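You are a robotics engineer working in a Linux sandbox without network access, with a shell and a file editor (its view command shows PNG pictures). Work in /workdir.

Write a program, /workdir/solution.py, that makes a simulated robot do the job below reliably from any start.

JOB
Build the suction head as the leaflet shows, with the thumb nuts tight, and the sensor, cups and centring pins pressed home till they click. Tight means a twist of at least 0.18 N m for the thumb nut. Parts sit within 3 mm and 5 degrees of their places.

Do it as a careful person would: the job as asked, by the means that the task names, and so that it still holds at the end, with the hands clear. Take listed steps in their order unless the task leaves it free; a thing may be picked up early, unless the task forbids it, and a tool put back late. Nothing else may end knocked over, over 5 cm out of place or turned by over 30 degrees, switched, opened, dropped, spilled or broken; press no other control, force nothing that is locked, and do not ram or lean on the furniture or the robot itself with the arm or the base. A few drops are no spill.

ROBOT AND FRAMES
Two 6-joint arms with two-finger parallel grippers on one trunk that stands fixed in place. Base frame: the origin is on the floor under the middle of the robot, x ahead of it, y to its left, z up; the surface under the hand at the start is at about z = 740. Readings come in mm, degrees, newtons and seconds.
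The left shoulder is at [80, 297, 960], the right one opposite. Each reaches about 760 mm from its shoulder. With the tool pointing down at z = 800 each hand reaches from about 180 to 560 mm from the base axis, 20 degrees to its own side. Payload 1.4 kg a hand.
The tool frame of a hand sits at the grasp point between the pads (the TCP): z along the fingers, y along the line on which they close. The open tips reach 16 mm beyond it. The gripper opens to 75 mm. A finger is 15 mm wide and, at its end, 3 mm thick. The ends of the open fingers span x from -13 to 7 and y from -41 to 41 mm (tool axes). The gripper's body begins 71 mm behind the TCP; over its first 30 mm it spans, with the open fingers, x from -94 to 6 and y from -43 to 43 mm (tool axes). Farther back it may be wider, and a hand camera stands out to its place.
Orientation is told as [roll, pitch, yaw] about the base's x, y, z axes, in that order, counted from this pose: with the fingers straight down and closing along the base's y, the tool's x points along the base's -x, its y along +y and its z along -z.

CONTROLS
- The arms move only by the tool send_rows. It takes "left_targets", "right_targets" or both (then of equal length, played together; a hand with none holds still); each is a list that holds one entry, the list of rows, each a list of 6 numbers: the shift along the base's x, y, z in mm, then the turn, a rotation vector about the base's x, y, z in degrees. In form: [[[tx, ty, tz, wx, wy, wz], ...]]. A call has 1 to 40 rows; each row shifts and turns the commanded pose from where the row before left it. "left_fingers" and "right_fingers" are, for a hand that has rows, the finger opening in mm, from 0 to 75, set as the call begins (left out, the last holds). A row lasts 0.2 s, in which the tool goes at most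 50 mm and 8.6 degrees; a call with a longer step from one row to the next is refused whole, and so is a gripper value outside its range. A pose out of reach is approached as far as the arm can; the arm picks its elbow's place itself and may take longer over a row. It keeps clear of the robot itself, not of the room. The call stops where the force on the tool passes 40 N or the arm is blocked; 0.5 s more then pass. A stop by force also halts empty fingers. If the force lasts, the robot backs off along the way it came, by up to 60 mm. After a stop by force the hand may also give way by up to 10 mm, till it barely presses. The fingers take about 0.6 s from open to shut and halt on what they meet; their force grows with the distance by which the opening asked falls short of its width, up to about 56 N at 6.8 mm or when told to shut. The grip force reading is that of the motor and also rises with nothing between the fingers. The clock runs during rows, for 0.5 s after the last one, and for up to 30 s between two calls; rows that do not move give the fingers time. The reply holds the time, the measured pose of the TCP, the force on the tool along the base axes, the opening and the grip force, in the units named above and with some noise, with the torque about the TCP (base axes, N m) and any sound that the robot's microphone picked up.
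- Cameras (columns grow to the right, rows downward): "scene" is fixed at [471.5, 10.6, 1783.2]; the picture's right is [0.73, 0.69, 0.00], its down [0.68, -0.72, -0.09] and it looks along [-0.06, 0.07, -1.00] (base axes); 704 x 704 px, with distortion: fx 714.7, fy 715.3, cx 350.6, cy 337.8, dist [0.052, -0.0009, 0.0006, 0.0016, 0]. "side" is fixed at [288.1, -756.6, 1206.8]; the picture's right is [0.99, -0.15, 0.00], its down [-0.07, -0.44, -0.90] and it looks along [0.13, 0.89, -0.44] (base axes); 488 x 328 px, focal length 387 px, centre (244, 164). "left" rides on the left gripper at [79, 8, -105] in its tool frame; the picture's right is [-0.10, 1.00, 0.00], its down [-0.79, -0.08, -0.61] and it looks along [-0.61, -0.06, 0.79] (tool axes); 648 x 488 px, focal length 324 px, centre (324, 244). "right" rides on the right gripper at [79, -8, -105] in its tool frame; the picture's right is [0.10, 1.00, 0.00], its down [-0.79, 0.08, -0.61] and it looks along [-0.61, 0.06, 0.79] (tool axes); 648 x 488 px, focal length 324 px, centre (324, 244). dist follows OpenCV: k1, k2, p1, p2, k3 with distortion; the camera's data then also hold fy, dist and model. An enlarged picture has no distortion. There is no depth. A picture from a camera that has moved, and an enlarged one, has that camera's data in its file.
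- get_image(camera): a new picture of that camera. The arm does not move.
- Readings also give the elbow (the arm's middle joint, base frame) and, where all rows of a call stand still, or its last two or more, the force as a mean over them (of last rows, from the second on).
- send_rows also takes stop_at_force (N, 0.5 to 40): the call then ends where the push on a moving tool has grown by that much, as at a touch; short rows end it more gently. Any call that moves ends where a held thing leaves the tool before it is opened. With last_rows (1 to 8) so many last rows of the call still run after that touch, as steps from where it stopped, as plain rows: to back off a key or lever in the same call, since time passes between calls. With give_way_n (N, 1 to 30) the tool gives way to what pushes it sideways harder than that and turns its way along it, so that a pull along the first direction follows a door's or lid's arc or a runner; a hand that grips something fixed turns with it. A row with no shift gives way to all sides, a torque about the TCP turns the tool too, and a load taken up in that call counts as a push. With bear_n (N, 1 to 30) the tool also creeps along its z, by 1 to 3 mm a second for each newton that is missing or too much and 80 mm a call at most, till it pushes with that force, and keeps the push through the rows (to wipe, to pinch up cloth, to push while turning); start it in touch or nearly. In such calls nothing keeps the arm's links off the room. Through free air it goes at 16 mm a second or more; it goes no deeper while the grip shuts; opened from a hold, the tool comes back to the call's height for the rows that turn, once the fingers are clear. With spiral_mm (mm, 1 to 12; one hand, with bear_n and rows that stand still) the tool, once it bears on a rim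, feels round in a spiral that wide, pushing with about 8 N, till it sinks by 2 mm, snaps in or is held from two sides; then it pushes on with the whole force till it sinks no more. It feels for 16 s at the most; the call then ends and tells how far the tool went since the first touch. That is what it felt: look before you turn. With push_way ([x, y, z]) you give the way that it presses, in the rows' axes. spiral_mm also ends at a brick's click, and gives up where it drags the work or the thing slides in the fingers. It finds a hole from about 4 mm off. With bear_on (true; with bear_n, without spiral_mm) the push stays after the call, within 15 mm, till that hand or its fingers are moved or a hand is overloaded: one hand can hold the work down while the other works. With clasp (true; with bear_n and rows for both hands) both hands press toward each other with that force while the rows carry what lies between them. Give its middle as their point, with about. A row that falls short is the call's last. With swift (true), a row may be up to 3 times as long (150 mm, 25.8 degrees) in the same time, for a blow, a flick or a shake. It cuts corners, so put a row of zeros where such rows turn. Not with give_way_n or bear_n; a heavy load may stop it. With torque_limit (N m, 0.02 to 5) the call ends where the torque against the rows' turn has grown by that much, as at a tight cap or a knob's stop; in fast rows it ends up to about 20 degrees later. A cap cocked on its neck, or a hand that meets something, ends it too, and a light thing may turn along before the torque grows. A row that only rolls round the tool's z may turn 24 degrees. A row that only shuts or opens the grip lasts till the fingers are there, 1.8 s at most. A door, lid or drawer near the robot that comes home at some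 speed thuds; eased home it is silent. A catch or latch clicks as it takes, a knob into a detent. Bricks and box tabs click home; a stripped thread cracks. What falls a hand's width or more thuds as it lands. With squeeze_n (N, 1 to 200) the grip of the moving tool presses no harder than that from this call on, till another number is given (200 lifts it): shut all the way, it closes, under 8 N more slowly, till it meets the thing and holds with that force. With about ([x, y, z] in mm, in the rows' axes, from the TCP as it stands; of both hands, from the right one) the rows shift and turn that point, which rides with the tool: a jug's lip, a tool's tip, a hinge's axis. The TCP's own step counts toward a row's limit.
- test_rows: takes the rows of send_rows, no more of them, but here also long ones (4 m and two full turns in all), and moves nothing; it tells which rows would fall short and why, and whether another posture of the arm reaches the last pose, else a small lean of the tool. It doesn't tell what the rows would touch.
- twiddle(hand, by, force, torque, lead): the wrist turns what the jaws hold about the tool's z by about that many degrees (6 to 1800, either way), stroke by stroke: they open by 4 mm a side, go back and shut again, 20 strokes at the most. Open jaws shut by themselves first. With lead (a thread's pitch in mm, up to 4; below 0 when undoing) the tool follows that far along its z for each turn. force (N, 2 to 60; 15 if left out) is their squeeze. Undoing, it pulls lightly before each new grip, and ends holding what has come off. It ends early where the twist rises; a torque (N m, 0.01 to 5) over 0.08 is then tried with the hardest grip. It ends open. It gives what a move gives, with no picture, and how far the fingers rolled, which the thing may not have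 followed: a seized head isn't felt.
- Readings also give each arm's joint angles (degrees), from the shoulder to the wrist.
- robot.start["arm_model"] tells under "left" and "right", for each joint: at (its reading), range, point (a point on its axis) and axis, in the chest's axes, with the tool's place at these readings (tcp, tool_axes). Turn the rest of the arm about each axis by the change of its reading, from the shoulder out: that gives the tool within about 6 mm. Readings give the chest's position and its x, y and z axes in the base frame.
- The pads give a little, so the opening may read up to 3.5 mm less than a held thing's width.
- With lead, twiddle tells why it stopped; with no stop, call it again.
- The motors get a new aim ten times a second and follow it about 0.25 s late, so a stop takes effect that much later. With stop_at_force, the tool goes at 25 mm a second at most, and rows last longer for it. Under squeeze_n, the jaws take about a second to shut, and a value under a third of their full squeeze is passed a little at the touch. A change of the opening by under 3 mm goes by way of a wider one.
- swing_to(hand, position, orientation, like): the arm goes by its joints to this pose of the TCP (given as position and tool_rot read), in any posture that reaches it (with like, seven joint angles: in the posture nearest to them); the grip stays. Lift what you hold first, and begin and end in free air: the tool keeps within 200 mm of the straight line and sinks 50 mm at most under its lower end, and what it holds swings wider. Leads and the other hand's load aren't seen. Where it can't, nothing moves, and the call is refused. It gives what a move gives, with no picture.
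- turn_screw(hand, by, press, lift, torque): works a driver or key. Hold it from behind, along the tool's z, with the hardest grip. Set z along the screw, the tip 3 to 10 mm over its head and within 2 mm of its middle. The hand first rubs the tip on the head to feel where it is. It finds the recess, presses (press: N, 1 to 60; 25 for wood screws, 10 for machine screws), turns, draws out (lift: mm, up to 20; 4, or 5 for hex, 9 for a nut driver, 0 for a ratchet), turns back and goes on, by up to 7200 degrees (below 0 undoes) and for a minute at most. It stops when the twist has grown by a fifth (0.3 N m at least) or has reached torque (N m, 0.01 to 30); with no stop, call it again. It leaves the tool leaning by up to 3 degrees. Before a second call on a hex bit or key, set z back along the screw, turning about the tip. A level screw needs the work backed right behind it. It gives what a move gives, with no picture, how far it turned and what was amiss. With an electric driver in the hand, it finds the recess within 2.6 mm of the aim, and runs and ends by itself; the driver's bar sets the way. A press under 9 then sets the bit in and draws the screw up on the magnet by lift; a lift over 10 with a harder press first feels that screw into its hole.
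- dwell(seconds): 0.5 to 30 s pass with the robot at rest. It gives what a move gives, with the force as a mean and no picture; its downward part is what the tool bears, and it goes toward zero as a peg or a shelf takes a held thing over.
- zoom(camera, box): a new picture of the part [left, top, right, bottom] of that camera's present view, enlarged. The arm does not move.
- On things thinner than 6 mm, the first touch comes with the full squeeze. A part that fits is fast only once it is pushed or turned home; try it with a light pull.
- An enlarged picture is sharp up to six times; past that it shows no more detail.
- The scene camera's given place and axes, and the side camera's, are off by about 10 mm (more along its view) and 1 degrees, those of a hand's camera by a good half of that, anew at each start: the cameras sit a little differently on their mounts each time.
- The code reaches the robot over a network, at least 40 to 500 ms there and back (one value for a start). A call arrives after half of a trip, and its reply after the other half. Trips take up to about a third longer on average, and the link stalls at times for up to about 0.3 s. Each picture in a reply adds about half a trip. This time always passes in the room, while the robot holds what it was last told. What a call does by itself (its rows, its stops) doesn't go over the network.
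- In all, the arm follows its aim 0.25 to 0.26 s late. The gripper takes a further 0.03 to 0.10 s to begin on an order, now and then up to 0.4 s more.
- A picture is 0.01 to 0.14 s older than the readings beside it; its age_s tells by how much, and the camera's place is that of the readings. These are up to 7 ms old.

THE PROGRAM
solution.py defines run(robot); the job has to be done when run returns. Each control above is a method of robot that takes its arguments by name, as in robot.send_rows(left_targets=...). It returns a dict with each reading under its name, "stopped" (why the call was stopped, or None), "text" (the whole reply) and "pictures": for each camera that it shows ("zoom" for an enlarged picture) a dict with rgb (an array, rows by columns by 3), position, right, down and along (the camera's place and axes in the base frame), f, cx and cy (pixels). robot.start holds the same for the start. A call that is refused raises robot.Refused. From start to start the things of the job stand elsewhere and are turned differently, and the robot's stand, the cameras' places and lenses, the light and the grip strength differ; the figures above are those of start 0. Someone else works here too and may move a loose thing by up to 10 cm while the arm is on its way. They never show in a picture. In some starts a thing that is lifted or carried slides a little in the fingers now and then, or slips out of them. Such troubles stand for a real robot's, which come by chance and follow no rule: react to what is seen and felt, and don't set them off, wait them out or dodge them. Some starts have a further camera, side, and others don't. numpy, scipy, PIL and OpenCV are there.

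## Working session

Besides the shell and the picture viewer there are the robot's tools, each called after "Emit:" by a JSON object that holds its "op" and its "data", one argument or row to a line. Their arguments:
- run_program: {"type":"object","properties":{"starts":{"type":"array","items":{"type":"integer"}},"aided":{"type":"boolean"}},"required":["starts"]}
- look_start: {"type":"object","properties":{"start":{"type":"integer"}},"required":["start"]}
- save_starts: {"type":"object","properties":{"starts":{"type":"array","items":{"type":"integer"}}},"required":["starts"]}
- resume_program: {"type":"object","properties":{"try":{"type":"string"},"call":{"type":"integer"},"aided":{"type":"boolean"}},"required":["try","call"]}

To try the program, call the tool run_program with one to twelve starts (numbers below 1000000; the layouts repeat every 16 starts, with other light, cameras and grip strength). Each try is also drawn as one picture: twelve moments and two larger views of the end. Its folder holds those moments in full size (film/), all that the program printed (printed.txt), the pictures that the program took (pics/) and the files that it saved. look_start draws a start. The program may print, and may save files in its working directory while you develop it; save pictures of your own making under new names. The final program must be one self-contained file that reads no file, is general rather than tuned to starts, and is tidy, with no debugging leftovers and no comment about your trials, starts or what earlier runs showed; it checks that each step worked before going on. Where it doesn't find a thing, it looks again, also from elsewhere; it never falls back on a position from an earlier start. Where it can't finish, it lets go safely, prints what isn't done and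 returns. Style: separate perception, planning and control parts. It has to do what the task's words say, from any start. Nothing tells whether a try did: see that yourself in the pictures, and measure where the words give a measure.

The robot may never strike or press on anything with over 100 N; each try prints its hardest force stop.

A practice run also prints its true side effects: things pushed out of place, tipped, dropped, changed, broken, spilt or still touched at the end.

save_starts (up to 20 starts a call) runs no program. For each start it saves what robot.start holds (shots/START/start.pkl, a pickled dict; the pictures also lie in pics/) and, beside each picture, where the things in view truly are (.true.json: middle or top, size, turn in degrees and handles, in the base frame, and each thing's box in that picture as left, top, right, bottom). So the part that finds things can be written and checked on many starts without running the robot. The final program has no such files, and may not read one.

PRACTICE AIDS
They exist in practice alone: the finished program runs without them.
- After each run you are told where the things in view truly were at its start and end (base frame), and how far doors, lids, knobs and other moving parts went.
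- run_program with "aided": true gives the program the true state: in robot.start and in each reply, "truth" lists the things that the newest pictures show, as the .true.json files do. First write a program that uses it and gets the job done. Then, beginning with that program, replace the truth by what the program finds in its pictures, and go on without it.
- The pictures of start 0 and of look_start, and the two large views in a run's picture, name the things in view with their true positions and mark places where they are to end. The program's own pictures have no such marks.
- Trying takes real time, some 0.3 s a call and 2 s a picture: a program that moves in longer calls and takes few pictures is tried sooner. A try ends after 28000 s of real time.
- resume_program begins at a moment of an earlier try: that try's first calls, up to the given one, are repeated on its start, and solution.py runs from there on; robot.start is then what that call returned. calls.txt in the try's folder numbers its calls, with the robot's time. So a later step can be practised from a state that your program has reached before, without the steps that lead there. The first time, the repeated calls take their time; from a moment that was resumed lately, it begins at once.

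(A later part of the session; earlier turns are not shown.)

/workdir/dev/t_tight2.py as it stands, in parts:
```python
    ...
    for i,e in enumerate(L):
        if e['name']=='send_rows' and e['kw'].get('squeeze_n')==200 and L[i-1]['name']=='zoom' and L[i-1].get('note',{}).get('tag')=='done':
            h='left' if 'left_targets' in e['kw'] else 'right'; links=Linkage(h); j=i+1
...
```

Emit:
{"op": "run_program", "data": {
  "starts": [160,161,162,163,164,165,166,167,168,169,170,171]
}}

```text
start 160: the program ran to its end; ended at 2203 s after 1063 calls; force stops 0; side effects: none; picture: runs/027_start160/film.png
truly, at the start (base frame, mm): suction head frame middle [410.0, 55.0, 785.0], turned 75.0 degrees; vacuum block middle [566.0, -177.0, 766.0], turned 88.0 degrees; spacer sleeve middle [525.0, 411.0, 762.0], turned -169.0 degrees; spacer sleeve middle [258.0, 249.0, 762.0], turned 111.0 degrees; spacer sleeve middle [475.0, 250.0, 762.0], turned 10.0 degrees; spacer sleeve middle [242.0, 287.0, 762.0], turned -161.0 degrees; cup rail middle [252.0, 70.0, 756.0], turned -82.0 degrees; cup rail middle [561.0, 93.0, 756.0], turned 86.0 degrees; tray sensor middle [495.0, -210.0, 793.0], turned 90.0 degrees; thumb nut middle [416.0, 445.0, 748.0], turned -91.0 degrees; thumb nut middle [350.0, 358.0, 760.0], turned 170.0 degrees; thumb nut middle [220.0, 336.0, 748.0], turned -50.0 degrees; thumb nut middle [466.0, 411.0, 748.0], turned -88.0 degrees; suction cup middle [421.0, -256.0, 754.0], turned -15.0 degrees; suction cup middle [315.0, -251.0, 754.0], turned 164.0 degrees; suction cup middle [259.0, -98.0, 754.0], turned 109.0 degrees
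truly, at the end (base frame, mm): suction head frame middle [410.0, 56.0, 785.0], turned 73.0 degrees; vacuum block middle [402.0, 30.0, 774.0], turned 72.0 degrees; spacer sleeve middle [388.0, 167.0, 776.0], turned 166.0 degrees; spacer sleeve middle [433.0, -55.0, 776.0], turned 48.0 degrees; spacer sleeve middle [493.0, 134.0, 776.0], turned -18.0 degrees; spacer sleeve middle [328.0, -23.0, 776.0], turned 140.0 degrees; cup rail middle [358.0, 73.0, 815.0], turned 72.0 degrees; cup rail middle [463.0, 38.0, 815.0], turned 73.0 degrees; tray sensor middle [422.0, 92.0, 795.0], turned 117.0 degrees; thumb nut middle [493.0, 135.0, 823.0], turned -86.0 degrees; thumb nut middle [388.0, 168.0, 823.0], turned 71.0 degrees; thumb nut middle [328.0, -23.0, 823.0], turned -162.0 degrees; thumb nut middle [433.0, -56.0, 823.0], turned 158.0 degrees; suction cup middle [447.0, -14.0, 837.0], turned 13.0 degrees; suction cup middle [358.0, 73.0, 837.0], turned -159.0 degrees; suction cup middle [480.0, 91.0, 837.0], turned 154.0 degrees
Mounted: vacuum block and sensor, with gaps of 0.4, 0.7 mm.
Mounted: spacer sleeve, with gaps of 0.6, -0.2, 0.6, 0.7 mm.
Mounted: cup rail, with gaps of 0.9, 0.0 mm.
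A thumb nut resists a twist of 0.46 N m.
A thumb nut resists a twist of 0.41 N m.
A thumb nut resists a twist of 0.46 N m.
A thumb nut resists a twist of 0.63 N m.
Mounted: thumb nut, with gaps of 1.6, -1.3, 0.1, 0.1 mm.
Mounted: suction cup, with gaps of -0.4, -0.4, -0.2, -0.1, -0.4, -0.2 mm.
Mounted: centring pin, with gaps of -0.3, -0.8 mm.
The suction head is built.

start 161: the program ran to its end; ended at 2268 s after 1056 calls; force stops 0; side effects: none; picture: runs/027_start161/film.png
truly, at the start (base frame, mm): suction head frame middle [446.0, 37.0, 785.0], turned -87.0 degrees; vacuum block middle [294.0, -274.0, 766.0], turned -47.0 degrees; spacer sleeve middle [386.0, 410.0, 762.0], turned 53.0 degrees; spacer sleeve middle [397.0, 250.0, 762.0], turned -88.0 degrees; spacer sleeve middle [407.0, 187.0, 762.0], turned 174.0 degrees; spacer sleeve middle [620.0, 52.0, 762.0], turned 68.0 degrees; cup rail middle [325.0, 109.0, 756.0], turned 83.0 degrees; cup rail middle [567.0, 32.0, 756.0], turned -93.0 degrees; tray sensor middle [517.0, -221.0, 793.0], turned 87.0 degrees; thumb nut middle [620.0, 250.0, 748.0], turned -58.0 degrees; thumb nut middle [274.0, 372.0, 748.0], turned 138.0 degrees; thumb nut middle [511.0, 247.0, 748.0], turned 149.0 degrees; thumb nut middle [635.0, 196.0, 748.0], turned -139.0 degrees; suction cup middle [491.0, -160.0, 766.0], turned -66.0 degrees; suction cup middle [474.0, -262.0, 754.0], turned 166.0 degrees; suction cup middle [347.0, -211.0, 766.0], turned 152.0 degrees
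truly, at the end (base frame, mm): suction head frame middle [449.0, 40.0, 785.0], turned -90.0 degrees; vacuum block middle [449.0, 68.0, 774.0], turned 90.0 degrees; spacer sleeve middle [504.0, 140.0, 776.0], turned -35.0 degrees; spacer sleeve middle [505.0, -61.0, 776.0], turned -149.0 degrees; spacer sleeve middle [393.0, 139.0, 776.0], turned 125.0 degrees; spacer sleeve middle [395.0, -61.0, 776.0], turned 97.0 degrees; cup rail middle [395.0, 40.0, 815.0], turned 90.0 degrees; cup rail middle [505.0, 40.0, 815.0], turned -90.0 degrees; tray sensor middle [449.0, 2.0, 795.0], turned 110.0 degrees; thumb nut middle [505.0, -60.0, 823.0], turned -88.0 degrees; thumb nut middle [393.0, 139.0, 823.0], turned 148.0 degrees; thumb nut middle [395.0, -61.0, 823.0], turned -132.0 degrees; thumb nut middle [503.0, 140.0, 823.0], turned -105.0 degrees; suction cup middle [395.0, -15.0, 837.0], turned -30.0 degrees; suction cup middle [395.0, 40.0, 837.0], turned 134.0 degrees; suction cup middle [504.0, 95.0, 837.0], turned -168.0 degrees
Mounted: vacuum block and sensor, with gaps of 0.4, 0.4 mm.
Mounted: spacer sleeve, with gaps of -0.5, 0.3, 0.5, 0.7 mm.
Mounted: cup rail, with gaps of 0.6, 0.3 mm.
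A thumb nut resists a twist of 0.39 N m.
A thumb nut resists a twist of 0.42 N m.
A thumb nut resists a twist of 0.53 N m.
A thumb nut resists a twist of 0.50 N m.
Mounted: thumb nut, with gaps of -0.1, 0.4, 0.6, 0.4 mm.
Mounted: suction cup, with gaps of -0.3, -0.2, -0.2, -0.2, -0.2, -0.2 mm.
Mounted: centring pin, with gaps of -0.4, -0.4 mm.
The suction head is built.

start 162: the program ran to its end; ended at 2361 s after 1086 calls; force stops 0; side effects: none; picture: runs/027_start162/film.png
truly, at the start (base frame, mm): suction head frame middle [479.0, 15.0, 785.0], turned -90.0 degrees; vacuum block middle [598.0, -296.0, 772.0], turned 94.0 degrees; spacer sleeve middle [593.0, 316.0, 762.0], turned -145.0 degrees; spacer sleeve middle [278.0, 180.0, 762.0], turned -135.0 degrees; spacer sleeve middle [384.0, 340.0, 762.0], turned -90.0 degrees; spacer sleeve middle [587.0, 142.0, 762.0], turned 55.0 degrees; cup rail middle [297.0, -48.0, 756.0], turned -84.0 degrees; cup rail middle [594.0, -27.0, 756.0], turned 84.0 degrees; tray sensor middle [551.0, -301.0, 793.0], turned 92.0 degrees; thumb nut middle [492.0, 326.0, 748.0], turned -100.0 degrees; thumb nut middle [267.0, 314.0, 748.0], turned 141.0 degrees; thumb nut middle [542.0, 265.0, 760.0], turned -180.0 degrees; thumb nut middle [266.0, 103.0, 748.0], turned 94.0 degrees; suction cup middle [372.0, -405.0, 754.0], turned -73.0 degrees; suction cup middle [562.0, -367.0, 754.0], turned -21.0 degrees; suction cup middle [486.0, -321.0, 766.0], turned 144.0 degrees
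truly, at the end (base frame, mm): suction head frame middle [478.0, 16.0, 785.0], turned -91.0 degrees; vacuum block middle [479.0, 45.0, 774.0], turned -91.0 degrees; spacer sleeve middle [536.0, 115.0, 776.0], turned -109.0 degrees; spacer sleeve middle [531.0, -85.0, 776.0], turned -177.0 degrees; spacer sleeve middle [426.0, 117.0, 776.0], turned -132.0 degrees; spacer sleeve middle [421.0, -82.0, 776.0], turned 60.0 degrees; cup rail middle [424.0, 18.0, 815.0], turned -92.0 degrees; cup rail middle [533.0, 16.0, 815.0], turned 89.0 degrees; tray sensor middle [477.0, -22.0, 795.0], turned 137.0 degrees; thumb nut middle [426.0, 118.0, 823.0], turned -101.0 degrees; thumb nut middle [421.0, -82.0, 823.0], turned 142.0 degrees; thumb nut middle [536.0, 115.0, 823.0], turned -116.0 degrees; thumb nut middle [531.0, -85.0, 823.0], turned 94.0 degrees; suction cup middle [531.0, -39.0, 837.0], turned -25.0 degrees; suction cup middle [425.0, 73.0, 837.0], turned 32.0 degrees; suction cup middle [533.0, 16.0, 837.0], turned 177.0 degrees
Mounted: vacuum block and sensor, with gaps of 0.5, 0.7 mm.
Mounted: spacer sleeve, with gaps of 0.8, 0.7, 0.1, 0.7 mm.
Mounted: cup rail, with gaps of -0.3, 0.6 mm.
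A thumb nut resists a twist of 0.41 N m.
A thumb nut resists a twist of 0.47 N m.
A thumb nut resists a twist of 0.54 N m.
A thumb nut resists a twist of 0.39 N m.
Mounted: thumb nut, with gaps of -1.1, 0.9, -0.8, 0.0 mm.
Mounted: suction cup, with gaps of -0.1, -0.2, -0.1, 0.0, -0.0, -0.1 mm.
Mounted: centring pin, with gaps of -0.6, -0.8 mm.
The suction head is built.

start 163: the program ran to its end; ended at 2568 s after 1020 calls; force stops 0; side effects: none; picture: runs/027_start163/film.png
truly, at the start (base frame, mm): suction head frame middle [428.0, -78.0, 785.0], turned -91.0 degrees; vacuum block middle [541.0, -245.0, 769.0], turned 57.0 degrees; spacer sleeve middle [635.0, 104.0, 762.0], turned 62.0 degrees; spacer sleeve middle [618.0, -6.0, 762.0], turned -176.0 degrees; spacer sleeve middle [498.0, 259.0, 762.0], turned -155.0 degrees; spacer sleeve middle [650.0, 168.0, 762.0], turned -134.0 degrees; cup rail middle [307.0, -109.0, 756.0], turned -97.0 degrees; cup rail middle [580.0, -75.0, 756.0], turned -90.0 degrees; tray sensor middle [545.0, -360.0, 793.0], turned 90.0 degrees; thumb nut middle [294.0, 84.0, 748.0], turned 1.0 degrees; thumb nut middle [567.0, 97.0, 760.0], turned -146.0 degrees; thumb nut middle [426.0, 227.0, 748.0], turned 91.0 degrees; thumb nut middle [586.0, 264.0, 748.0], turned -98.0 degrees; suction cup middle [284.0, -265.0, 754.0], turned 32.0 degrees; suction cup middle [556.0, -413.0, 754.0], turned 74.0 degrees; suction cup middle [501.0, -411.0, 754.0], turned 89.0 degrees
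truly, at the end (base frame, mm): suction head frame middle [428.0, -77.0, 785.0], turned -92.0 degrees; vacuum block middle [429.0, -48.0, 774.0], turned 88.0 degrees; spacer sleeve middle [486.0, 21.0, 776.0], turned 84.0 degrees; spacer sleeve middle [479.0, -179.0, 776.0], turned 171.0 degrees; spacer sleeve middle [377.0, 25.0, 776.0], turned 172.0 degrees; spacer sleeve middle [369.0, -175.0, 776.0], turned -145.0 degrees; cup rail middle [373.0, -75.0, 815.0], turned -92.0 degrees; cup rail middle [483.0, -78.0, 815.0], turned -92.0 degrees; tray sensor middle [426.0, -115.0, 795.0], turned 106.0 degrees; thumb nut middle [479.0, -179.0, 823.0], turned -18.0 degrees; thumb nut middle [486.0, 21.0, 823.0], turned -57.0 degrees; thumb nut middle [369.0, -175.0, 823.0], turned 146.0 degrees; thumb nut middle [376.0, 25.0, 823.0], turned -148.0 degrees; suction cup middle [371.0, -130.0, 837.0], turned 118.0 degrees; suction cup middle [480.0, -133.0, 837.0], turned 179.0 degrees; suction cup middle [373.0, -75.0, 837.0], turned -165.0 degrees
Mounted: vacuum block and sensor, with gaps of 0.6, 0.9 mm.
Mounted: spacer sleeve, with gaps of 0.4, 0.6, 0.2, 0.4 mm.
Mounted: cup rail, with gaps of 0.7, 1.0 mm.
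A thumb nut resists a twist of 0.47 N m.
A thumb nut resists a twist of 0.37 N m.
A thumb nut resists a twist of 0.41 N m.
A thumb nut resists a twist of 0.54 N m.
Mounted: thumb nut, with gaps of 0.3, 1.2, 0.2, -0.9 mm.
Mounted: suction cup, with gaps of -0.4, -0.3, -0.0, -0.1, -0.0, 0.1 mm.
Mounted: centring pin, with gaps of 1.1, -0.4 mm.
The suction head is built.

start 164: the program ran to its end; ended at 2449 s after 1069 calls; force stops 0; side effects: none; picture: runs/027_start164/film.png
truly, at the start (base frame, mm): suction head frame middle [420.0, 158.0, 785.0], turned -97.0 degrees; vacuum block middle [484.0, -12.0, 769.0], turned -31.0 degrees; spacer sleeve middle [469.0, 370.0, 774.0], turned -123.0 degrees; spacer sleeve middle [595.0, 350.0, 762.0], turned 53.0 degrees; spacer sleeve middle [397.0, 470.0, 748.0], turned 0.0 degrees; spacer sleeve middle [506.0, 473.0, 748.0], turned 180.0 degrees; cup rail middle [283.0, 138.0, 756.0], turned -96.0 degrees; cup rail middle [540.0, 140.0, 756.0], turned 92.0 degrees; tray sensor middle [525.0, -124.0, 793.0], turned 95.0 degrees; thumb nut middle [581.0, 437.0, 748.0], turned -84.0 degrees; thumb nut middle [589.0, 129.0, 748.0], turned -7.0 degrees; thumb nut middle [239.0, 474.0, 748.0], turned 64.0 degrees; thumb nut middle [546.0, 484.0, 748.0], turned -75.0 degrees; suction cup middle [215.0, 147.0, 754.0], turned 28.0 degrees; suction cup middle [266.0, -52.0, 754.0], turned -75.0 degrees; suction cup middle [387.0, 7.0, 754.0], turned -158.0 degrees
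truly, at the end (base frame, mm): suction head frame middle [421.0, 159.0, 785.0], turned -100.0 degrees; vacuum block middle [426.0, 187.0, 774.0], turned -100.0 degrees; spacer sleeve middle [493.0, 249.0, 776.0], turned -126.0 degrees; spacer sleeve middle [459.0, 51.0, 776.0], turned 13.0 degrees; spacer sleeve middle [384.0, 267.0, 776.0], turned -97.0 degrees; spacer sleeve middle [350.0, 69.0, 776.0], turned -89.0 degrees; cup rail middle [476.0, 149.0, 815.0], turned -100.0 degrees; cup rail middle [367.0, 168.0, 815.0], turned -100.0 degrees; tray sensor middle [415.0, 122.0, 795.0], turned 126.0 degrees; thumb nut middle [459.0, 51.0, 823.0], turned -90.0 degrees; thumb nut middle [384.0, 267.0, 823.0], turned 105.0 degrees; thumb nut middle [492.0, 249.0, 823.0], turned -35.0 degrees; thumb nut middle [350.0, 70.0, 823.0], turned -66.0 degrees; suction cup middle [476.0, 149.0, 837.0], turned -144.0 degrees; suction cup middle [376.0, 222.0, 837.0], turned -25.0 degrees; suction cup middle [485.0, 203.0, 837.0], turned -5.0 degrees
Mounted: vacuum block and sensor, with gaps of 0.0, 0.4 mm.
Mounted: spacer sleeve, with gaps of 0.4, 0.9, -0.3, 0.6 mm.
Mounted: cup rail, with gaps of 0.4, 0.8 mm.
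A thumb nut resists a twist of 0.41 N m.
A thumb nut resists a twist of 0.43 N m.
A thumb nut resists a twist of 0.39 N m.
A thumb nut resists a twist of 0.45 N m.
Mounted: thumb nut, with gaps of 0.1, 1.0, 0.2, 1.0 mm.
Mounted: suction cup, with gaps of 0.3, -0.2, -0.3, -0.1, -0.5, -0.1 mm.
Mounted: centring pin, with gaps of -0.2, -0.1 mm.
The suction head is built.

start 165: the program ran to its end; ended at 2373 s after 1095 calls; force stops 0; side effects: none; picture: runs/027_start165/film.png
truly, at the start (base frame, mm): suction head frame middle [456.0, 63.0, 785.0], turned -92.0 degrees; vacuum block middle [586.0, -290.0, 760.0], turned -140.0 degrees; spacer sleeve middle [632.0, 338.0, 748.0], turned 89.0 degrees; spacer sleeve middle [572.0, 223.0, 762.0], turned -47.0 degrees; spacer sleeve middle [405.0, 299.0, 774.0], turned -151.0 degrees; spacer sleeve middle [505.0, 412.0, 762.0], turned 8.0 degrees; cup rail middle [340.0, 67.0, 756.0], turned -92.0 degrees; cup rail middle [606.0, 78.0, 756.0], turned -94.0 degrees; tray sensor middle [545.0, -210.0, 793.0], turned 90.0 degrees; thumb nut middle [570.0, 396.0, 751.0], turned 6.0 degrees; thumb nut middle [342.0, 452.0, 748.0], turned -66.0 degrees; thumb nut middle [332.0, 284.0, 760.0], turned -145.0 degrees; thumb nut middle [422.0, 430.0, 748.0], turned -157.0 degrees; suction cup middle [525.0, -270.0, 754.0], turned 76.0 degrees; suction cup middle [611.0, -77.0, 754.0], turned -115.0 degrees; suction cup middle [291.0, -106.0, 754.0], turned -98.0 degrees
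truly, at the end (base frame, mm): suction head frame middle [457.0, 64.0, 785.0], turned -94.0 degrees; vacuum block middle [459.0, 92.0, 774.0], turned -94.0 degrees; spacer sleeve middle [505.0, -39.0, 776.0], turned 11.0 degrees; spacer sleeve middle [409.0, 167.0, 776.0], turned -107.0 degrees; spacer sleeve middle [519.0, 160.0, 776.0], turned 176.0 degrees; spacer sleeve middle [396.0, -33.0, 776.0], turned -43.0 degrees; cup rail middle [512.0, 60.0, 815.0], turned -94.0 degrees; cup rail middle [401.0, 67.0, 815.0], turned -94.0 degrees; tray sensor middle [454.0, 26.0, 795.0], turned 120.0 degrees; thumb nut middle [409.0, 167.0, 823.0], turned -31.0 degrees; thumb nut middle [518.0, 160.0, 823.0], turned -77.0 degrees; thumb nut middle [505.0, -40.0, 823.0], turned -140.0 degrees; thumb nut middle [395.0, -32.0, 823.0], turned -148.0 degrees; suction cup middle [401.0, 67.0, 837.0], turned 118.0 degrees; suction cup middle [512.0, 60.0, 837.0], turned -129.0 degrees; suction cup middle [516.0, 114.0, 837.0], turned -54.0 degrees
Trouble: the vacuum block is not where it was
Mounted: vacuum block and sensor, with gaps of 0.6, 1.0 mm.
Mounted: spacer sleeve, with gaps of 1.2, 0.4, 0.7, 0.5 mm.
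Mounted: cup rail, with gaps of -0.5, 0.8 mm.
A thumb nut resists a twist of 0.41 N m.
A thumb nut resists a twist of 0.44 N m.
A thumb nut resists a twist of 0.42 N m.
A thumb nut resists a twist of 0.49 N m.
Mounted: thumb nut, with gaps of 0.6, 0.0, -0.6, 0.4 mm.
Mounted: suction cup, with gaps of -0.1, -0.0, 0.1, -0.2, -0.3, -0.3 mm.
Mounted: centring pin, with gaps of 0.1, -0.7 mm.
The suction head is built.

start 166: the program ran to its end; ended at 2689 s after 1190 calls; force stops 0; side effects: none; picture: runs/027_start166/film.png
truly, at the start (base frame, mm): suction head frame middle [507.0, 4.0, 785.0], turned -89.0 degrees; vacuum block middle [682.0, -233.0, 760.0], turned -103.0 degrees; spacer sleeve middle [644.0, 194.0, 774.0], turned 178.0 degrees; spacer sleeve middle [622.0, 146.0, 762.0], turned -168.0 degrees; spacer sleeve middle [336.0, 247.0, 762.0], turned -137.0 degrees; spacer sleeve middle [389.0, 310.0, 762.0], turned 93.0 degrees; cup rail middle [360.0, 11.0, 756.0], turned -84.0 degrees; cup rail middle [631.0, -66.0, 756.0], turned -93.0 degrees; tray sensor middle [576.0, -335.0, 793.0], turned 89.0 degrees; thumb nut middle [407.0, 240.0, 760.0], turned 35.0 degrees; thumb nut middle [339.0, 194.0, 748.0], turned -123.0 degrees; thumb nut middle [560.0, 321.0, 748.0], turned -70.0 degrees; thumb nut middle [620.0, 268.0, 760.0], turned 156.0 degrees; suction cup middle [355.0, -339.0, 766.0], turned -151.0 degrees; suction cup middle [468.0, -180.0, 754.0], turned 151.0 degrees; suction cup middle [519.0, -306.0, 766.0], turned 90.0 degrees
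truly, at the end (base frame, mm): suction head frame middle [506.0, 5.0, 785.0], turned -90.0 degrees; vacuum block middle [506.0, 33.0, 774.0], turned -91.0 degrees; spacer sleeve middle [450.0, -95.0, 776.0], turned 163.0 degrees; spacer sleeve middle [561.0, 104.0, 776.0], turned 150.0 degrees; spacer sleeve middle [560.0, -96.0, 776.0], turned -180.0 degrees; spacer sleeve middle [451.0, 105.0, 776.0], turned 30.0 degrees; cup rail middle [451.0, 6.0, 815.0], turned -90.0 degrees; cup rail middle [560.0, 4.0, 815.0], turned -91.0 degrees; tray sensor middle [505.0, -33.0, 795.0], turned 128.0 degrees; thumb nut middle [560.0, -95.0, 823.0], turned 41.0 degrees; thumb nut middle [561.0, 105.0, 823.0], turned -120.0 degrees; thumb nut middle [451.0, 105.0, 823.0], turned -75.0 degrees; thumb nut middle [450.0, -95.0, 823.0], turned -144.0 degrees; suction cup middle [561.0, 59.0, 837.0], turned -103.0 degrees; suction cup middle [451.0, 61.0, 837.0], turned -177.0 degrees; suction cup middle [560.0, 4.0, 837.0], turned 103.0 degrees
Mounted: vacuum block and sensor, with gaps of -0.0, 0.3 mm.
Mounted: spacer sleeve, with gaps of 0.6, 0.6, 0.4, 0.2 mm.
Trouble: the cup rail does not show clearly
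Trouble: the cup rail does not show clearly
Mounted: cup rail, with gaps of 0.9, 0.6 mm.
A thumb nut resists a twist of 0.43 N m.
A thumb nut resists a twist of 0.57 N m.
A thumb nut resists a twist of 0.36 N m.
Trouble: the part has left the fingers
A thumb nut resists a twist of 0.50 N m.
Mounted: thumb nut, with gaps of -0.3, 0.8, -0.2, 0.5 mm.
Mounted: suction cup, with gaps of -0.1, -0.1, -0.1, 0.1, -0.2, -0.2 mm.
Mounted: centring pin, with gaps of -0.6, -0.4 mm.
The suction head is built.

start 167: the program ran to its end; ended at 2811 s after 1217 calls; force stops 0; side effects: none; picture: runs/027_start167/film.png
truly, at the start (base frame, mm): suction head frame middle [500.0, -75.0, 785.0], turned -90.0 degrees; vacuum block middle [418.0, -237.0, 768.0], turned 131.0 degrees; spacer sleeve middle [418.0, 92.0, 762.0], turned 46.0 degrees; spacer sleeve middle [659.0, 112.0, 762.0], turned 99.0 degrees; spacer sleeve middle [454.0, 313.0, 748.0], turned 171.0 degrees; spacer sleeve middle [314.0, 222.0, 762.0], turned 164.0 degrees; cup rail middle [371.0, -17.0, 756.0], turned -89.0 degrees; cup rail middle [665.0, -57.0, 756.0], turned 95.0 degrees; tray sensor middle [595.0, -360.0, 793.0], turned 90.0 degrees; thumb nut middle [322.0, 89.0, 748.0], turned 156.0 degrees; thumb nut middle [528.0, 128.0, 748.0], turned -24.0 degrees; thumb nut middle [586.0, 81.0, 748.0], turned -144.0 degrees; thumb nut middle [695.0, 248.0, 751.0], turned 33.0 degrees; suction cup middle [363.0, -445.0, 754.0], turned -136.0 degrees; suction cup middle [573.0, -237.0, 754.0], turned -159.0 degrees; suction cup middle [348.0, -336.0, 755.0], turned -135.0 degrees
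truly, at the end (base frame, mm): suction head frame middle [498.0, -75.0, 785.0], turned -92.0 degrees; vacuum block middle [499.0, -47.0, 774.0], turned 88.0 degrees; spacer sleeve middle [550.0, -176.0, 776.0], turned 44.0 degrees; spacer sleeve middle [440.0, -174.0, 776.0], turned 69.0 degrees; spacer sleeve middle [556.0, 23.0, 776.0], turned 170.0 degrees; spacer sleeve middle [446.0, 27.0, 776.0], turned 145.0 degrees; cup rail middle [552.0, -76.0, 815.0], turned -92.0 degrees; cup rail middle [443.0, -74.0, 815.0], turned 88.0 degrees; tray sensor middle [497.0, -113.0, 795.0], turned 127.0 degrees; thumb nut middle [550.0, -177.0, 823.0], turned 164.0 degrees; thumb nut middle [446.0, 26.0, 823.0], turned 149.0 degrees; thumb nut middle [556.0, 23.0, 823.0], turned -113.0 degrees; thumb nut middle [440.0, -174.0, 823.0], turned 47.0 degrees; suction cup middle [554.0, -21.0, 837.0], turned -73.0 degrees; suction cup middle [441.0, -129.0, 837.0], turned 33.0 degrees; suction cup middle [445.0, -19.0, 837.0], turned -115.0 degrees
Mounted: vacuum block and sensor, with gaps of 0.2, 0.3 mm.
Mounted: spacer sleeve, with gaps of 0.8, 0.4, 0.4, 0.6 mm.
Mounted: cup rail, with gaps of 0.4, 0.4 mm.
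A thumb nut resists a twist of 0.40 N m.
A thumb nut resists a twist of 0.37 N m.
A thumb nut resists a twist of 0.51 N m.
A thumb nut resists a twist of 0.48 N m.
Mounted: thumb nut, with gaps of 0.6, 0.7, -0.2, 0.1 mm.
Mounted: suction cup, with gaps of 0.2, -0.2, -0.0, -0.1, -0.1, 0.0 mm.
Mounted: centring pin, with gaps of -0.1, -0.3 mm.
The suction head is built.

start 168: the program ran to its end; ended at 2915 s after 1243 calls; force stops 0; side effects: none; picture: runs/027_start168/film.png
truly, at the start (base frame, mm): suction head frame middle [439.0, 30.0, 785.0], turned -94.0 degrees; vacuum block middle [454.0, -319.0, 767.0], turned 73.0 degrees; spacer sleeve middle [584.0, 161.0, 762.0], turned 140.0 degrees; spacer sleeve middle [526.0, 287.0, 774.0], turned -46.0 degrees; spacer sleeve middle [302.0, 204.0, 762.0], turned -29.0 degrees; spacer sleeve middle [626.0, 275.0, 762.0], turned 10.0 degrees; cup rail middle [277.0, 54.0, 756.0], turned 92.0 degrees; cup rail middle [582.0, -12.0, 756.0], turned -74.0 degrees; tray sensor middle [545.0, -260.0, 793.0], turned 90.0 degrees; thumb nut middle [619.0, 235.0, 748.0], turned 25.0 degrees; thumb nut middle [439.0, 201.0, 748.0], turned 41.0 degrees; thumb nut middle [321.0, 279.0, 760.0], turned 148.0 degrees; thumb nut middle [349.0, 392.0, 748.0], turned 93.0 degrees; suction cup middle [283.0, -177.0, 754.0], turned 92.0 degrees; suction cup middle [609.0, -328.0, 754.0], turned 17.0 degrees; suction cup middle [266.0, -267.0, 754.0], turned -165.0 degrees
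truly, at the end (base frame, mm): suction head frame middle [440.0, 32.0, 785.0], turned -97.0 degrees; vacuum block middle [444.0, 60.0, 774.0], turned -97.0 degrees; spacer sleeve middle [506.0, 126.0, 776.0], turned 130.0 degrees; spacer sleeve middle [397.0, 137.0, 776.0], turned -43.0 degrees; spacer sleeve middle [483.0, -73.0, 776.0], turned -41.0 degrees; spacer sleeve middle [374.0, -61.0, 776.0], turned -44.0 degrees; cup rail middle [386.0, 39.0, 815.0], turned 83.0 degrees; cup rail middle [495.0, 26.0, 815.0], turned -97.0 degrees; tray sensor middle [436.0, -6.0, 795.0], turned 114.0 degrees; thumb nut middle [374.0, -61.0, 823.0], turned 44.0 degrees; thumb nut middle [506.0, 125.0, 823.0], turned -156.0 degrees; thumb nut middle [483.0, -74.0, 823.0], turned 177.0 degrees; thumb nut middle [397.0, 138.0, 823.0], turned -26.0 degrees; suction cup middle [380.0, -16.0, 837.0], turned 78.0 degrees; suction cup middle [495.0, 26.0, 837.0], turned 52.0 degrees; suction cup middle [393.0, 94.0, 837.0], turned -16.0 degrees
Mounted: vacuum block and sensor, with gaps of 0.6, 1.2 mm.
Mounted: spacer sleeve, with gaps of 0.7, 0.8, 0.7, 0.6 mm.
Mounted: cup rail, with gaps of 0.8, 0.8 mm.
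A thumb nut resists a twist of 0.46 N m.
A thumb nut resists a twist of 0.43 N m.
A thumb nut resists a twist of 0.44 N m.
Trouble: the part has left the fingers
Trouble: the thumb nut does not go onto its seat
A thumb nut resists a twist of 0.43 N m.
Mounted: thumb nut, with gaps of 0.7, 1.1, 1.1, 0.1 mm.
Mounted: suction cup, with gaps of -0.1, -0.0, -0.1, -0.1, -0.0, -0.1 mm.
Mounted: centring pin, with gaps of 0.5, 0.1 mm.
The suction head is built.

start 169: the program ran to its end; ended at 2143 s after 1042 calls; force stops 0; side effects: none; picture: runs/027_start169/film.png
truly, at the start (base frame, mm): suction head frame middle [470.0, 125.0, 785.0], turned -93.0 degrees; vacuum block middle [313.0, -65.0, 772.0], turned 50.0 degrees; spacer sleeve middle [321.0, 482.0, 762.0], turned 112.0 degrees; spacer sleeve middle [278.0, 418.0, 762.0], turned 3.0 degrees; spacer sleeve middle [487.0, 316.0, 774.0], turned 143.0 degrees; spacer sleeve middle [576.0, 401.0, 774.0], turned 130.0 degrees; cup rail middle [287.0, 129.0, 756.0], turned 97.0 degrees; cup rail middle [580.0, 154.0, 756.0], turned -89.0 degrees; tray sensor middle [545.0, -160.0, 793.0], turned 90.0 degrees; thumb nut middle [511.0, 453.0, 748.0], turned -153.0 degrees; thumb nut middle [623.0, 418.0, 748.0], turned 104.0 degrees; thumb nut middle [369.0, 499.0, 748.0], turned -158.0 degrees; thumb nut middle [354.0, 151.0, 748.0], turned 177.0 degrees; suction cup middle [604.0, -167.0, 754.0], turned -36.0 degrees; suction cup middle [524.0, -234.0, 754.0], turned -156.0 degrees; suction cup middle [338.0, -205.0, 754.0], turned 8.0 degrees
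truly, at the end (base frame, mm): suction head frame middle [470.0, 126.0, 785.0], turned -96.0 degrees; vacuum block middle [474.0, 154.0, 774.0], turned 84.0 degrees; spacer sleeve middle [536.0, 219.0, 776.0], turned 41.0 degrees; spacer sleeve middle [405.0, 32.0, 776.0], turned -89.0 degrees; spacer sleeve middle [427.0, 231.0, 776.0], turned 144.0 degrees; spacer sleeve middle [514.0, 21.0, 776.0], turned 131.0 degrees; cup rail middle [416.0, 132.0, 815.0], turned 84.0 degrees; cup rail middle [525.0, 120.0, 815.0], turned -97.0 degrees; tray sensor middle [466.0, 88.0, 795.0], turned 123.0 degrees; thumb nut middle [405.0, 33.0, 823.0], turned 128.0 degrees; thumb nut middle [536.0, 219.0, 823.0], turned 169.0 degrees; thumb nut middle [426.0, 231.0, 823.0], turned -164.0 degrees; thumb nut middle [514.0, 21.0, 823.0], turned -136.0 degrees; suction cup middle [410.0, 77.0, 837.0], turned 7.0 degrees; suction cup middle [422.0, 186.0, 837.0], turned -105.0 degrees; suction cup middle [531.0, 174.0, 837.0], turned 72.0 degrees
Mounted: vacuum block and sensor, with gaps of 0.1, 0.7 mm.
Mounted: spacer sleeve, with gaps of 0.7, 0.6, 0.8, 0.6 mm.
Mounted: cup rail, with gaps of 0.4, 0.4 mm.
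A thumb nut resists a twist of 0.53 N m.
A thumb nut resists a twist of 0.49 N m.
A thumb nut resists a twist of 0.55 N m.
A thumb nut resists a twist of 0.46 N m.
Mounted: thumb nut, with gaps of 0.3, 0.9, 0.0, 0.4 mm.
Mounted: suction cup, with gaps of -0.2, -0.3, -0.2, -0.1, -0.1, 0.1 mm.
Mounted: centring pin, with gaps of -0.4, -0.5 mm.
The suction head is built.

start 170: the program ran to its end; ended at 2414 s after 1062 calls; force stops 0; side effects: none; picture: runs/027_start170/film.png
truly, at the start (base frame, mm): suction head frame middle [447.0, 79.0, 785.0], turned -95.0 degrees; vacuum block middle [541.0, -114.0, 772.0], turned -172.0 degrees; spacer sleeve middle [450.0, 435.0, 762.0], turned 2.0 degrees; spacer sleeve middle [279.0, 151.0, 762.0], turned 64.0 degrees; spacer sleeve middle [571.0, 349.0, 774.0], turned 46.0 degrees; spacer sleeve middle [626.0, 294.0, 762.0], turned 45.0 degrees; cup rail middle [330.0, 94.0, 756.0], turned -88.0 degrees; cup rail middle [569.0, 43.0, 756.0], turned -85.0 degrees; tray sensor middle [545.0, -210.0, 793.0], turned 90.0 degrees; thumb nut middle [264.0, 55.0, 748.0], turned -87.0 degrees; thumb nut middle [563.0, 411.0, 748.0], turned 144.0 degrees; thumb nut middle [351.0, 290.0, 760.0], turned 40.0 degrees; thumb nut middle [534.0, 244.0, 748.0], turned -128.0 degrees; suction cup middle [378.0, -279.0, 754.0], turned -112.0 degrees; suction cup middle [635.0, -107.0, 754.0], turned 116.0 degrees; suction cup middle [518.0, -271.0, 754.0], turned -109.0 degrees
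truly, at the end (base frame, mm): suction head frame middle [448.0, 80.0, 785.0], turned -97.0 degrees; vacuum block middle [452.0, 108.0, 774.0], turned -97.0 degrees; spacer sleeve middle [406.0, 186.0, 776.0], turned -60.0 degrees; spacer sleeve middle [380.0, -12.0, 776.0], turned 59.0 degrees; spacer sleeve middle [490.0, -26.0, 776.0], turned -47.0 degrees; spacer sleeve middle [515.0, 173.0, 776.0], turned -9.0 degrees; cup rail middle [393.0, 87.0, 815.0], turned -97.0 degrees; cup rail middle [503.0, 74.0, 815.0], turned -97.0 degrees; tray sensor middle [443.0, 43.0, 795.0], turned 126.0 degrees; thumb nut middle [490.0, -26.0, 823.0], turned -101.0 degrees; thumb nut middle [381.0, -12.0, 823.0], turned 67.0 degrees; thumb nut middle [515.0, 173.0, 823.0], turned 113.0 degrees; thumb nut middle [405.0, 186.0, 823.0], turned 163.0 degrees; suction cup middle [400.0, 142.0, 837.0], turned -60.0 degrees; suction cup middle [503.0, 74.0, 837.0], turned 171.0 degrees; suction cup middle [496.0, 20.0, 837.0], turned -100.0 degrees
Mounted: vacuum block and sensor, with gaps of 0.5, 0.9 mm.
Mounted: spacer sleeve, with gaps of 0.3, 0.8, -0.5, 0.6 mm.
Mounted: cup rail, with gaps of 0.1, 0.7 mm.
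A thumb nut resists a twist of 0.43 N m.
A thumb nut resists a twist of 0.49 N m.
A thumb nut resists a twist of 0.48 N m.
A thumb nut resists a twist of 0.50 N m.
Mounted: thumb nut, with gaps of -0.1, 0.4, -0.6, 0.6 mm.
Mounted: suction cup, with gaps of -0.3, -0.4, -0.2, -0.4, -0.3, -0.0 mm.
Mounted: centring pin, with gaps of -0.4, -0.8 mm.
The suction head is built.

start 171: the program ran to its end; ended at 3633 s after 1411 calls; force stops 0; side effects: sh rail1 on the floor; picture: runs/027_start171/film.png
truly, at the start (base frame, mm): suction head frame middle [522.0, 46.0, 785.0], turned -90.0 degrees; vacuum block middle [416.0, -311.0, 766.0], turned 173.0 degrees; spacer sleeve middle [596.0, 365.0, 748.0], turned -14.0 degrees; spacer sleeve middle [343.0, 322.0, 762.0], turned 143.0 degrees; spacer sleeve middle [457.0, 335.0, 774.0], turned -4.0 degrees; spacer sleeve middle [647.0, 366.0, 762.0], turned 129.0 degrees; cup rail middle [372.0, 30.0, 756.0], turned -92.0 degrees; cup rail middle [659.0, 26.0, 756.0], turned -103.0 degrees; tray sensor middle [595.0, -260.0, 793.0], turned 90.0 degrees; thumb nut middle [498.0, 178.0, 755.0], turned -161.0 degrees; thumb nut middle [319.0, 273.0, 748.0], turned 118.0 degrees; thumb nut middle [448.0, 178.0, 755.0], turned -85.0 degrees; thumb nut middle [670.0, 290.0, 748.0], turned -129.0 degrees; suction cup middle [467.0, -186.0, 766.0], turned -136.0 degrees; suction cup middle [557.0, -281.0, 766.0], turned 17.0 degrees; suction cup middle [675.0, -118.0, 754.0], turned -97.0 degrees
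truly, at the end (base frame, mm): suction head frame middle [527.0, 89.0, 785.0], turned -87.0 degrees; vacuum block middle [526.0, 116.0, 774.0], turned -87.0 degrees; spacer sleeve middle [587.0, -9.0, 776.0], turned -126.0 degrees; spacer sleeve middle [468.0, 186.0, 776.0], turned -174.0 degrees; spacer sleeve middle [578.0, 191.0, 776.0], turned 51.0 degrees; spacer sleeve middle [477.0, -14.0, 776.0], turned 99.0 degrees; cup rail middle [472.0, 86.0, 815.0], turned -87.0 degrees; cup rail middle [-74.0, -564.0, 16.0], turned 14.0 degrees; tray sensor middle [529.0, 51.0, 795.0], turned 117.0 degrees; thumb nut middle [497.0, 216.0, 752.0], turned -177.0 degrees; thumb nut middle [319.0, 273.0, 748.0], turned 118.0 degrees; thumb nut middle [438.0, 192.0, 752.0], turned -125.0 degrees; thumb nut middle [670.0, 290.0, 748.0], turned -129.0 degrees; suction cup middle [447.0, -205.0, 764.0], turned -61.0 degrees; suction cup middle [558.0, -280.0, 766.0], turned 17.0 degrees; suction cup middle [675.0, -118.0, 754.0], turned -97.0 degrees
Mounted: vacuum block and sensor, with gaps of 0.4, 0.3 mm.
Mounted: spacer sleeve, with gaps of 0.3, 0.4, 0.5, 0.8 mm.
Trouble: the arm fell short
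Trouble: the arm fell short
Trouble: the part has left the fingers
Trouble: no cup rail can be taken
Trouble: no cup rail can be taken
Trouble: no cup rail can be taken
Trouble: no cup rail can be taken
Trouble: no cup rail can be taken
Trouble: no cup rail can be taken
Trouble: no cup rail can be taken
Trouble: no cup rail can be taken
Trouble: no cup rail can be taken
Trouble: no cup rail can be taken
Trouble: no cup rail can be taken
Trouble: no cup rail can be taken
Trouble: no cup rail can be taken
Trouble: no cup rail can be taken
Trouble: no cup rail can be taken
Trouble: no cup rail can be taken
Trouble: no cup rail can be taken
Trouble: no cup rail can be taken
Trouble: no cup rail can be taken
Trouble: no cup rail can be taken
Trouble: no cup rail can be taken
Trouble: no cup rail can be taken
Trouble: no cup rail can be taken
Trouble: no cup rail can be taken
Trouble: no cup rail can be taken
Trouble: no cup rail can be taken
Trouble: no cup rail can be taken
Trouble: no cup rail can be taken
Trouble: no cup rail can be taken
Trouble: no cup rail can be taken
Not done: cup rail, and all later steps of the leaflet.
```

```bash
cd /workdir && ls runs/027_start171/ runs/027_start171/film && ls runs/027_start171/pics | grep png | wc -l && ls runs/027_start171/pics | grep png | sed -n '50,110p' | tr '\n' ' ' && sed -n '200,340p' runs/027_start171/calls.txt | tr '\n' ';' | sed 's/send_rows/r/g; s/ s / /g'
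```

```text
runs/027_start171/:
calls.txt
film
film.png
pics
printed.txt
solution.py

runs/027_start171/film:
00_0s.png
01_122s.png
02_185s.png
03_324s.png
04_521s.png
05_875s.png
06_1220s.png
07_1693s.png
08_2107s.png
09_2612s.png
10_3053s.png
11_3633s.png
592
1034_right.png 1037_zoom.png 1038_zoom.png 1039_zoom.png 103_right.png 1040_zoom.png 1041_zoom.png 1042_zoom.png 1043_zoom.png 1044_zoom.png 1048_left.png 104_zoom.png 1051_left.png 1054_left.png 1057_left.png 1062_right.png 1065_right.png 1068_right.png 1071_right.png 1074_zoom.png 1075_zoom.png 1076_zoom.png 1077_zoom.png 1078_zoom.png 1079_zoom.png 1080_zoom.png 1081_zoom.png 1084_left.png 1087_left.png 108_zoom.png 1090_left.png 1093_left.png 1099_right.png 109_zoom.png 1102_right.png 1105_right.png 1108_right.png 110_zoom.png 1111_zoom.png 1112_zoom.png 1113_zoom.png 1114_zoom.png 1115_zoom.png 1116_zoom.png 1117_zoom.png 1118_zoom.png 111_zoom.png 1121_left.png 1124_left.png 1127_left.png 112_zoom.png 1130_left.png 1135_right.png 1138_right.png 113_zoom.png 1141_right.png 1144_right.png 1147_zoom.png 1148_zoom.png 1149_zoom.png 114_zoom.png 200 499.0 r;201 500.5 r;202 506.5 r;203 508.5 r;204 510.1 r;205 511.6 r;206 513.1 r;207 514.7 r;208 521.1 r;209 521.5 get_image;210 522.2 zoom;211 525.8 r;212 527.3 r;213 528.9 r;214 530.4 r;215 531.7 r;216 533.0 r;217 535.1 r;218 535.6 get_image;219 536.2 zoom;220 542.2 r;221 543.3 swing_to;222 543.7 get_image;223 544.3 zoom;224 548.6 r;225 550.0 r;226 552.1 r;227 555.0 r;228 556.2 swing_to;229 556.6 get_image;230 557.3 zoom;231 561.3 r;232 561.6 get_image;233 562.3 zoom;234 565.5 r;235 567.4 r;236 569.4 r;237 571.2 r;238 573.5 r;239 575.5 r;240 577.0 r;241 579.3 r;242 581.5 r;243 587.5 r;244 589.4 r;245 590.9 r;246 592.2 r;247 593.5 r;248 595.8 r;249 596.1 get_image;250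 596.7 zoom;251 603.3 r;252 604.4 swing_to;253 604.8 zoom;254 605.4 zoom;255 606.0 zoom;256 606.5 zoom;257 607.1 zoom;258 607.7 zoom;259 608.4 zoom;260 609.0 zoom;261 638.6 r;262 639.8 swing_to;263 640.9 swing_to;264 641.3 get_image;265 645.2 r;266 647.1 r;267 649.2 r;268 650.5 r;269 652.9 r;270 654.0 swing_to;271 657.3 r;272 658.5 swing_to;273 660.8 r;274 664.3 r;275 665.4 swing_to;276 665.8 zoom;277 666.4 zoom;278 667.0 zoom;279 667.6 zoom;280 668.3 zoom;281 668.9 zoom;282 669.5 zoom;283 670.1 zoom;284 680.7 r;285 681.9 swing_to;286 684.2 r;287 687.9 r;288 689.0 swing_to;289 689.4 zoom;290 690.0 zoom;291 690.7 zoom;292 691.3 zoom;293 691.9 zoom;294 692.6 zoom;295 693.1 zoom;296 693.8 zoom;297 702.5 r;298 703.5 swing_to;299 704.6 swing_to;300 705.9 r;301 710.5 r;302 711.6 swing_to;303 712.0 zoom;304 712.6 zoom;305 713.3 zoom;306 713.9 zoom;307 714.5 zoom;308 715.2 zoom;309 715.9 zoom;310 716.4 zoom;311 744.5 r;312 745.6 swing_to;313 746.2 get_image;314 749.9 r;315 751.8 r;316 753.1 r;317 755.2 r;318 757.8 r;319 759.0 swing_to;320 759.4 get_image;321 762.7 r;322 763.2 get_image;323 766.3 r;324 768.2 r;325 770.1 r;326 772.0 r;327 773.9 r;328 775.8 r;329 777.8 r;330 779.7 r;331 782.0 r;332 782.6 get_image;333 785.5 r;334 787.1 r;335 788.6 r;336 789.9 r;337 791.2 r;338 793.4 r;339 793.7 get_image;340 798.4 r;
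```

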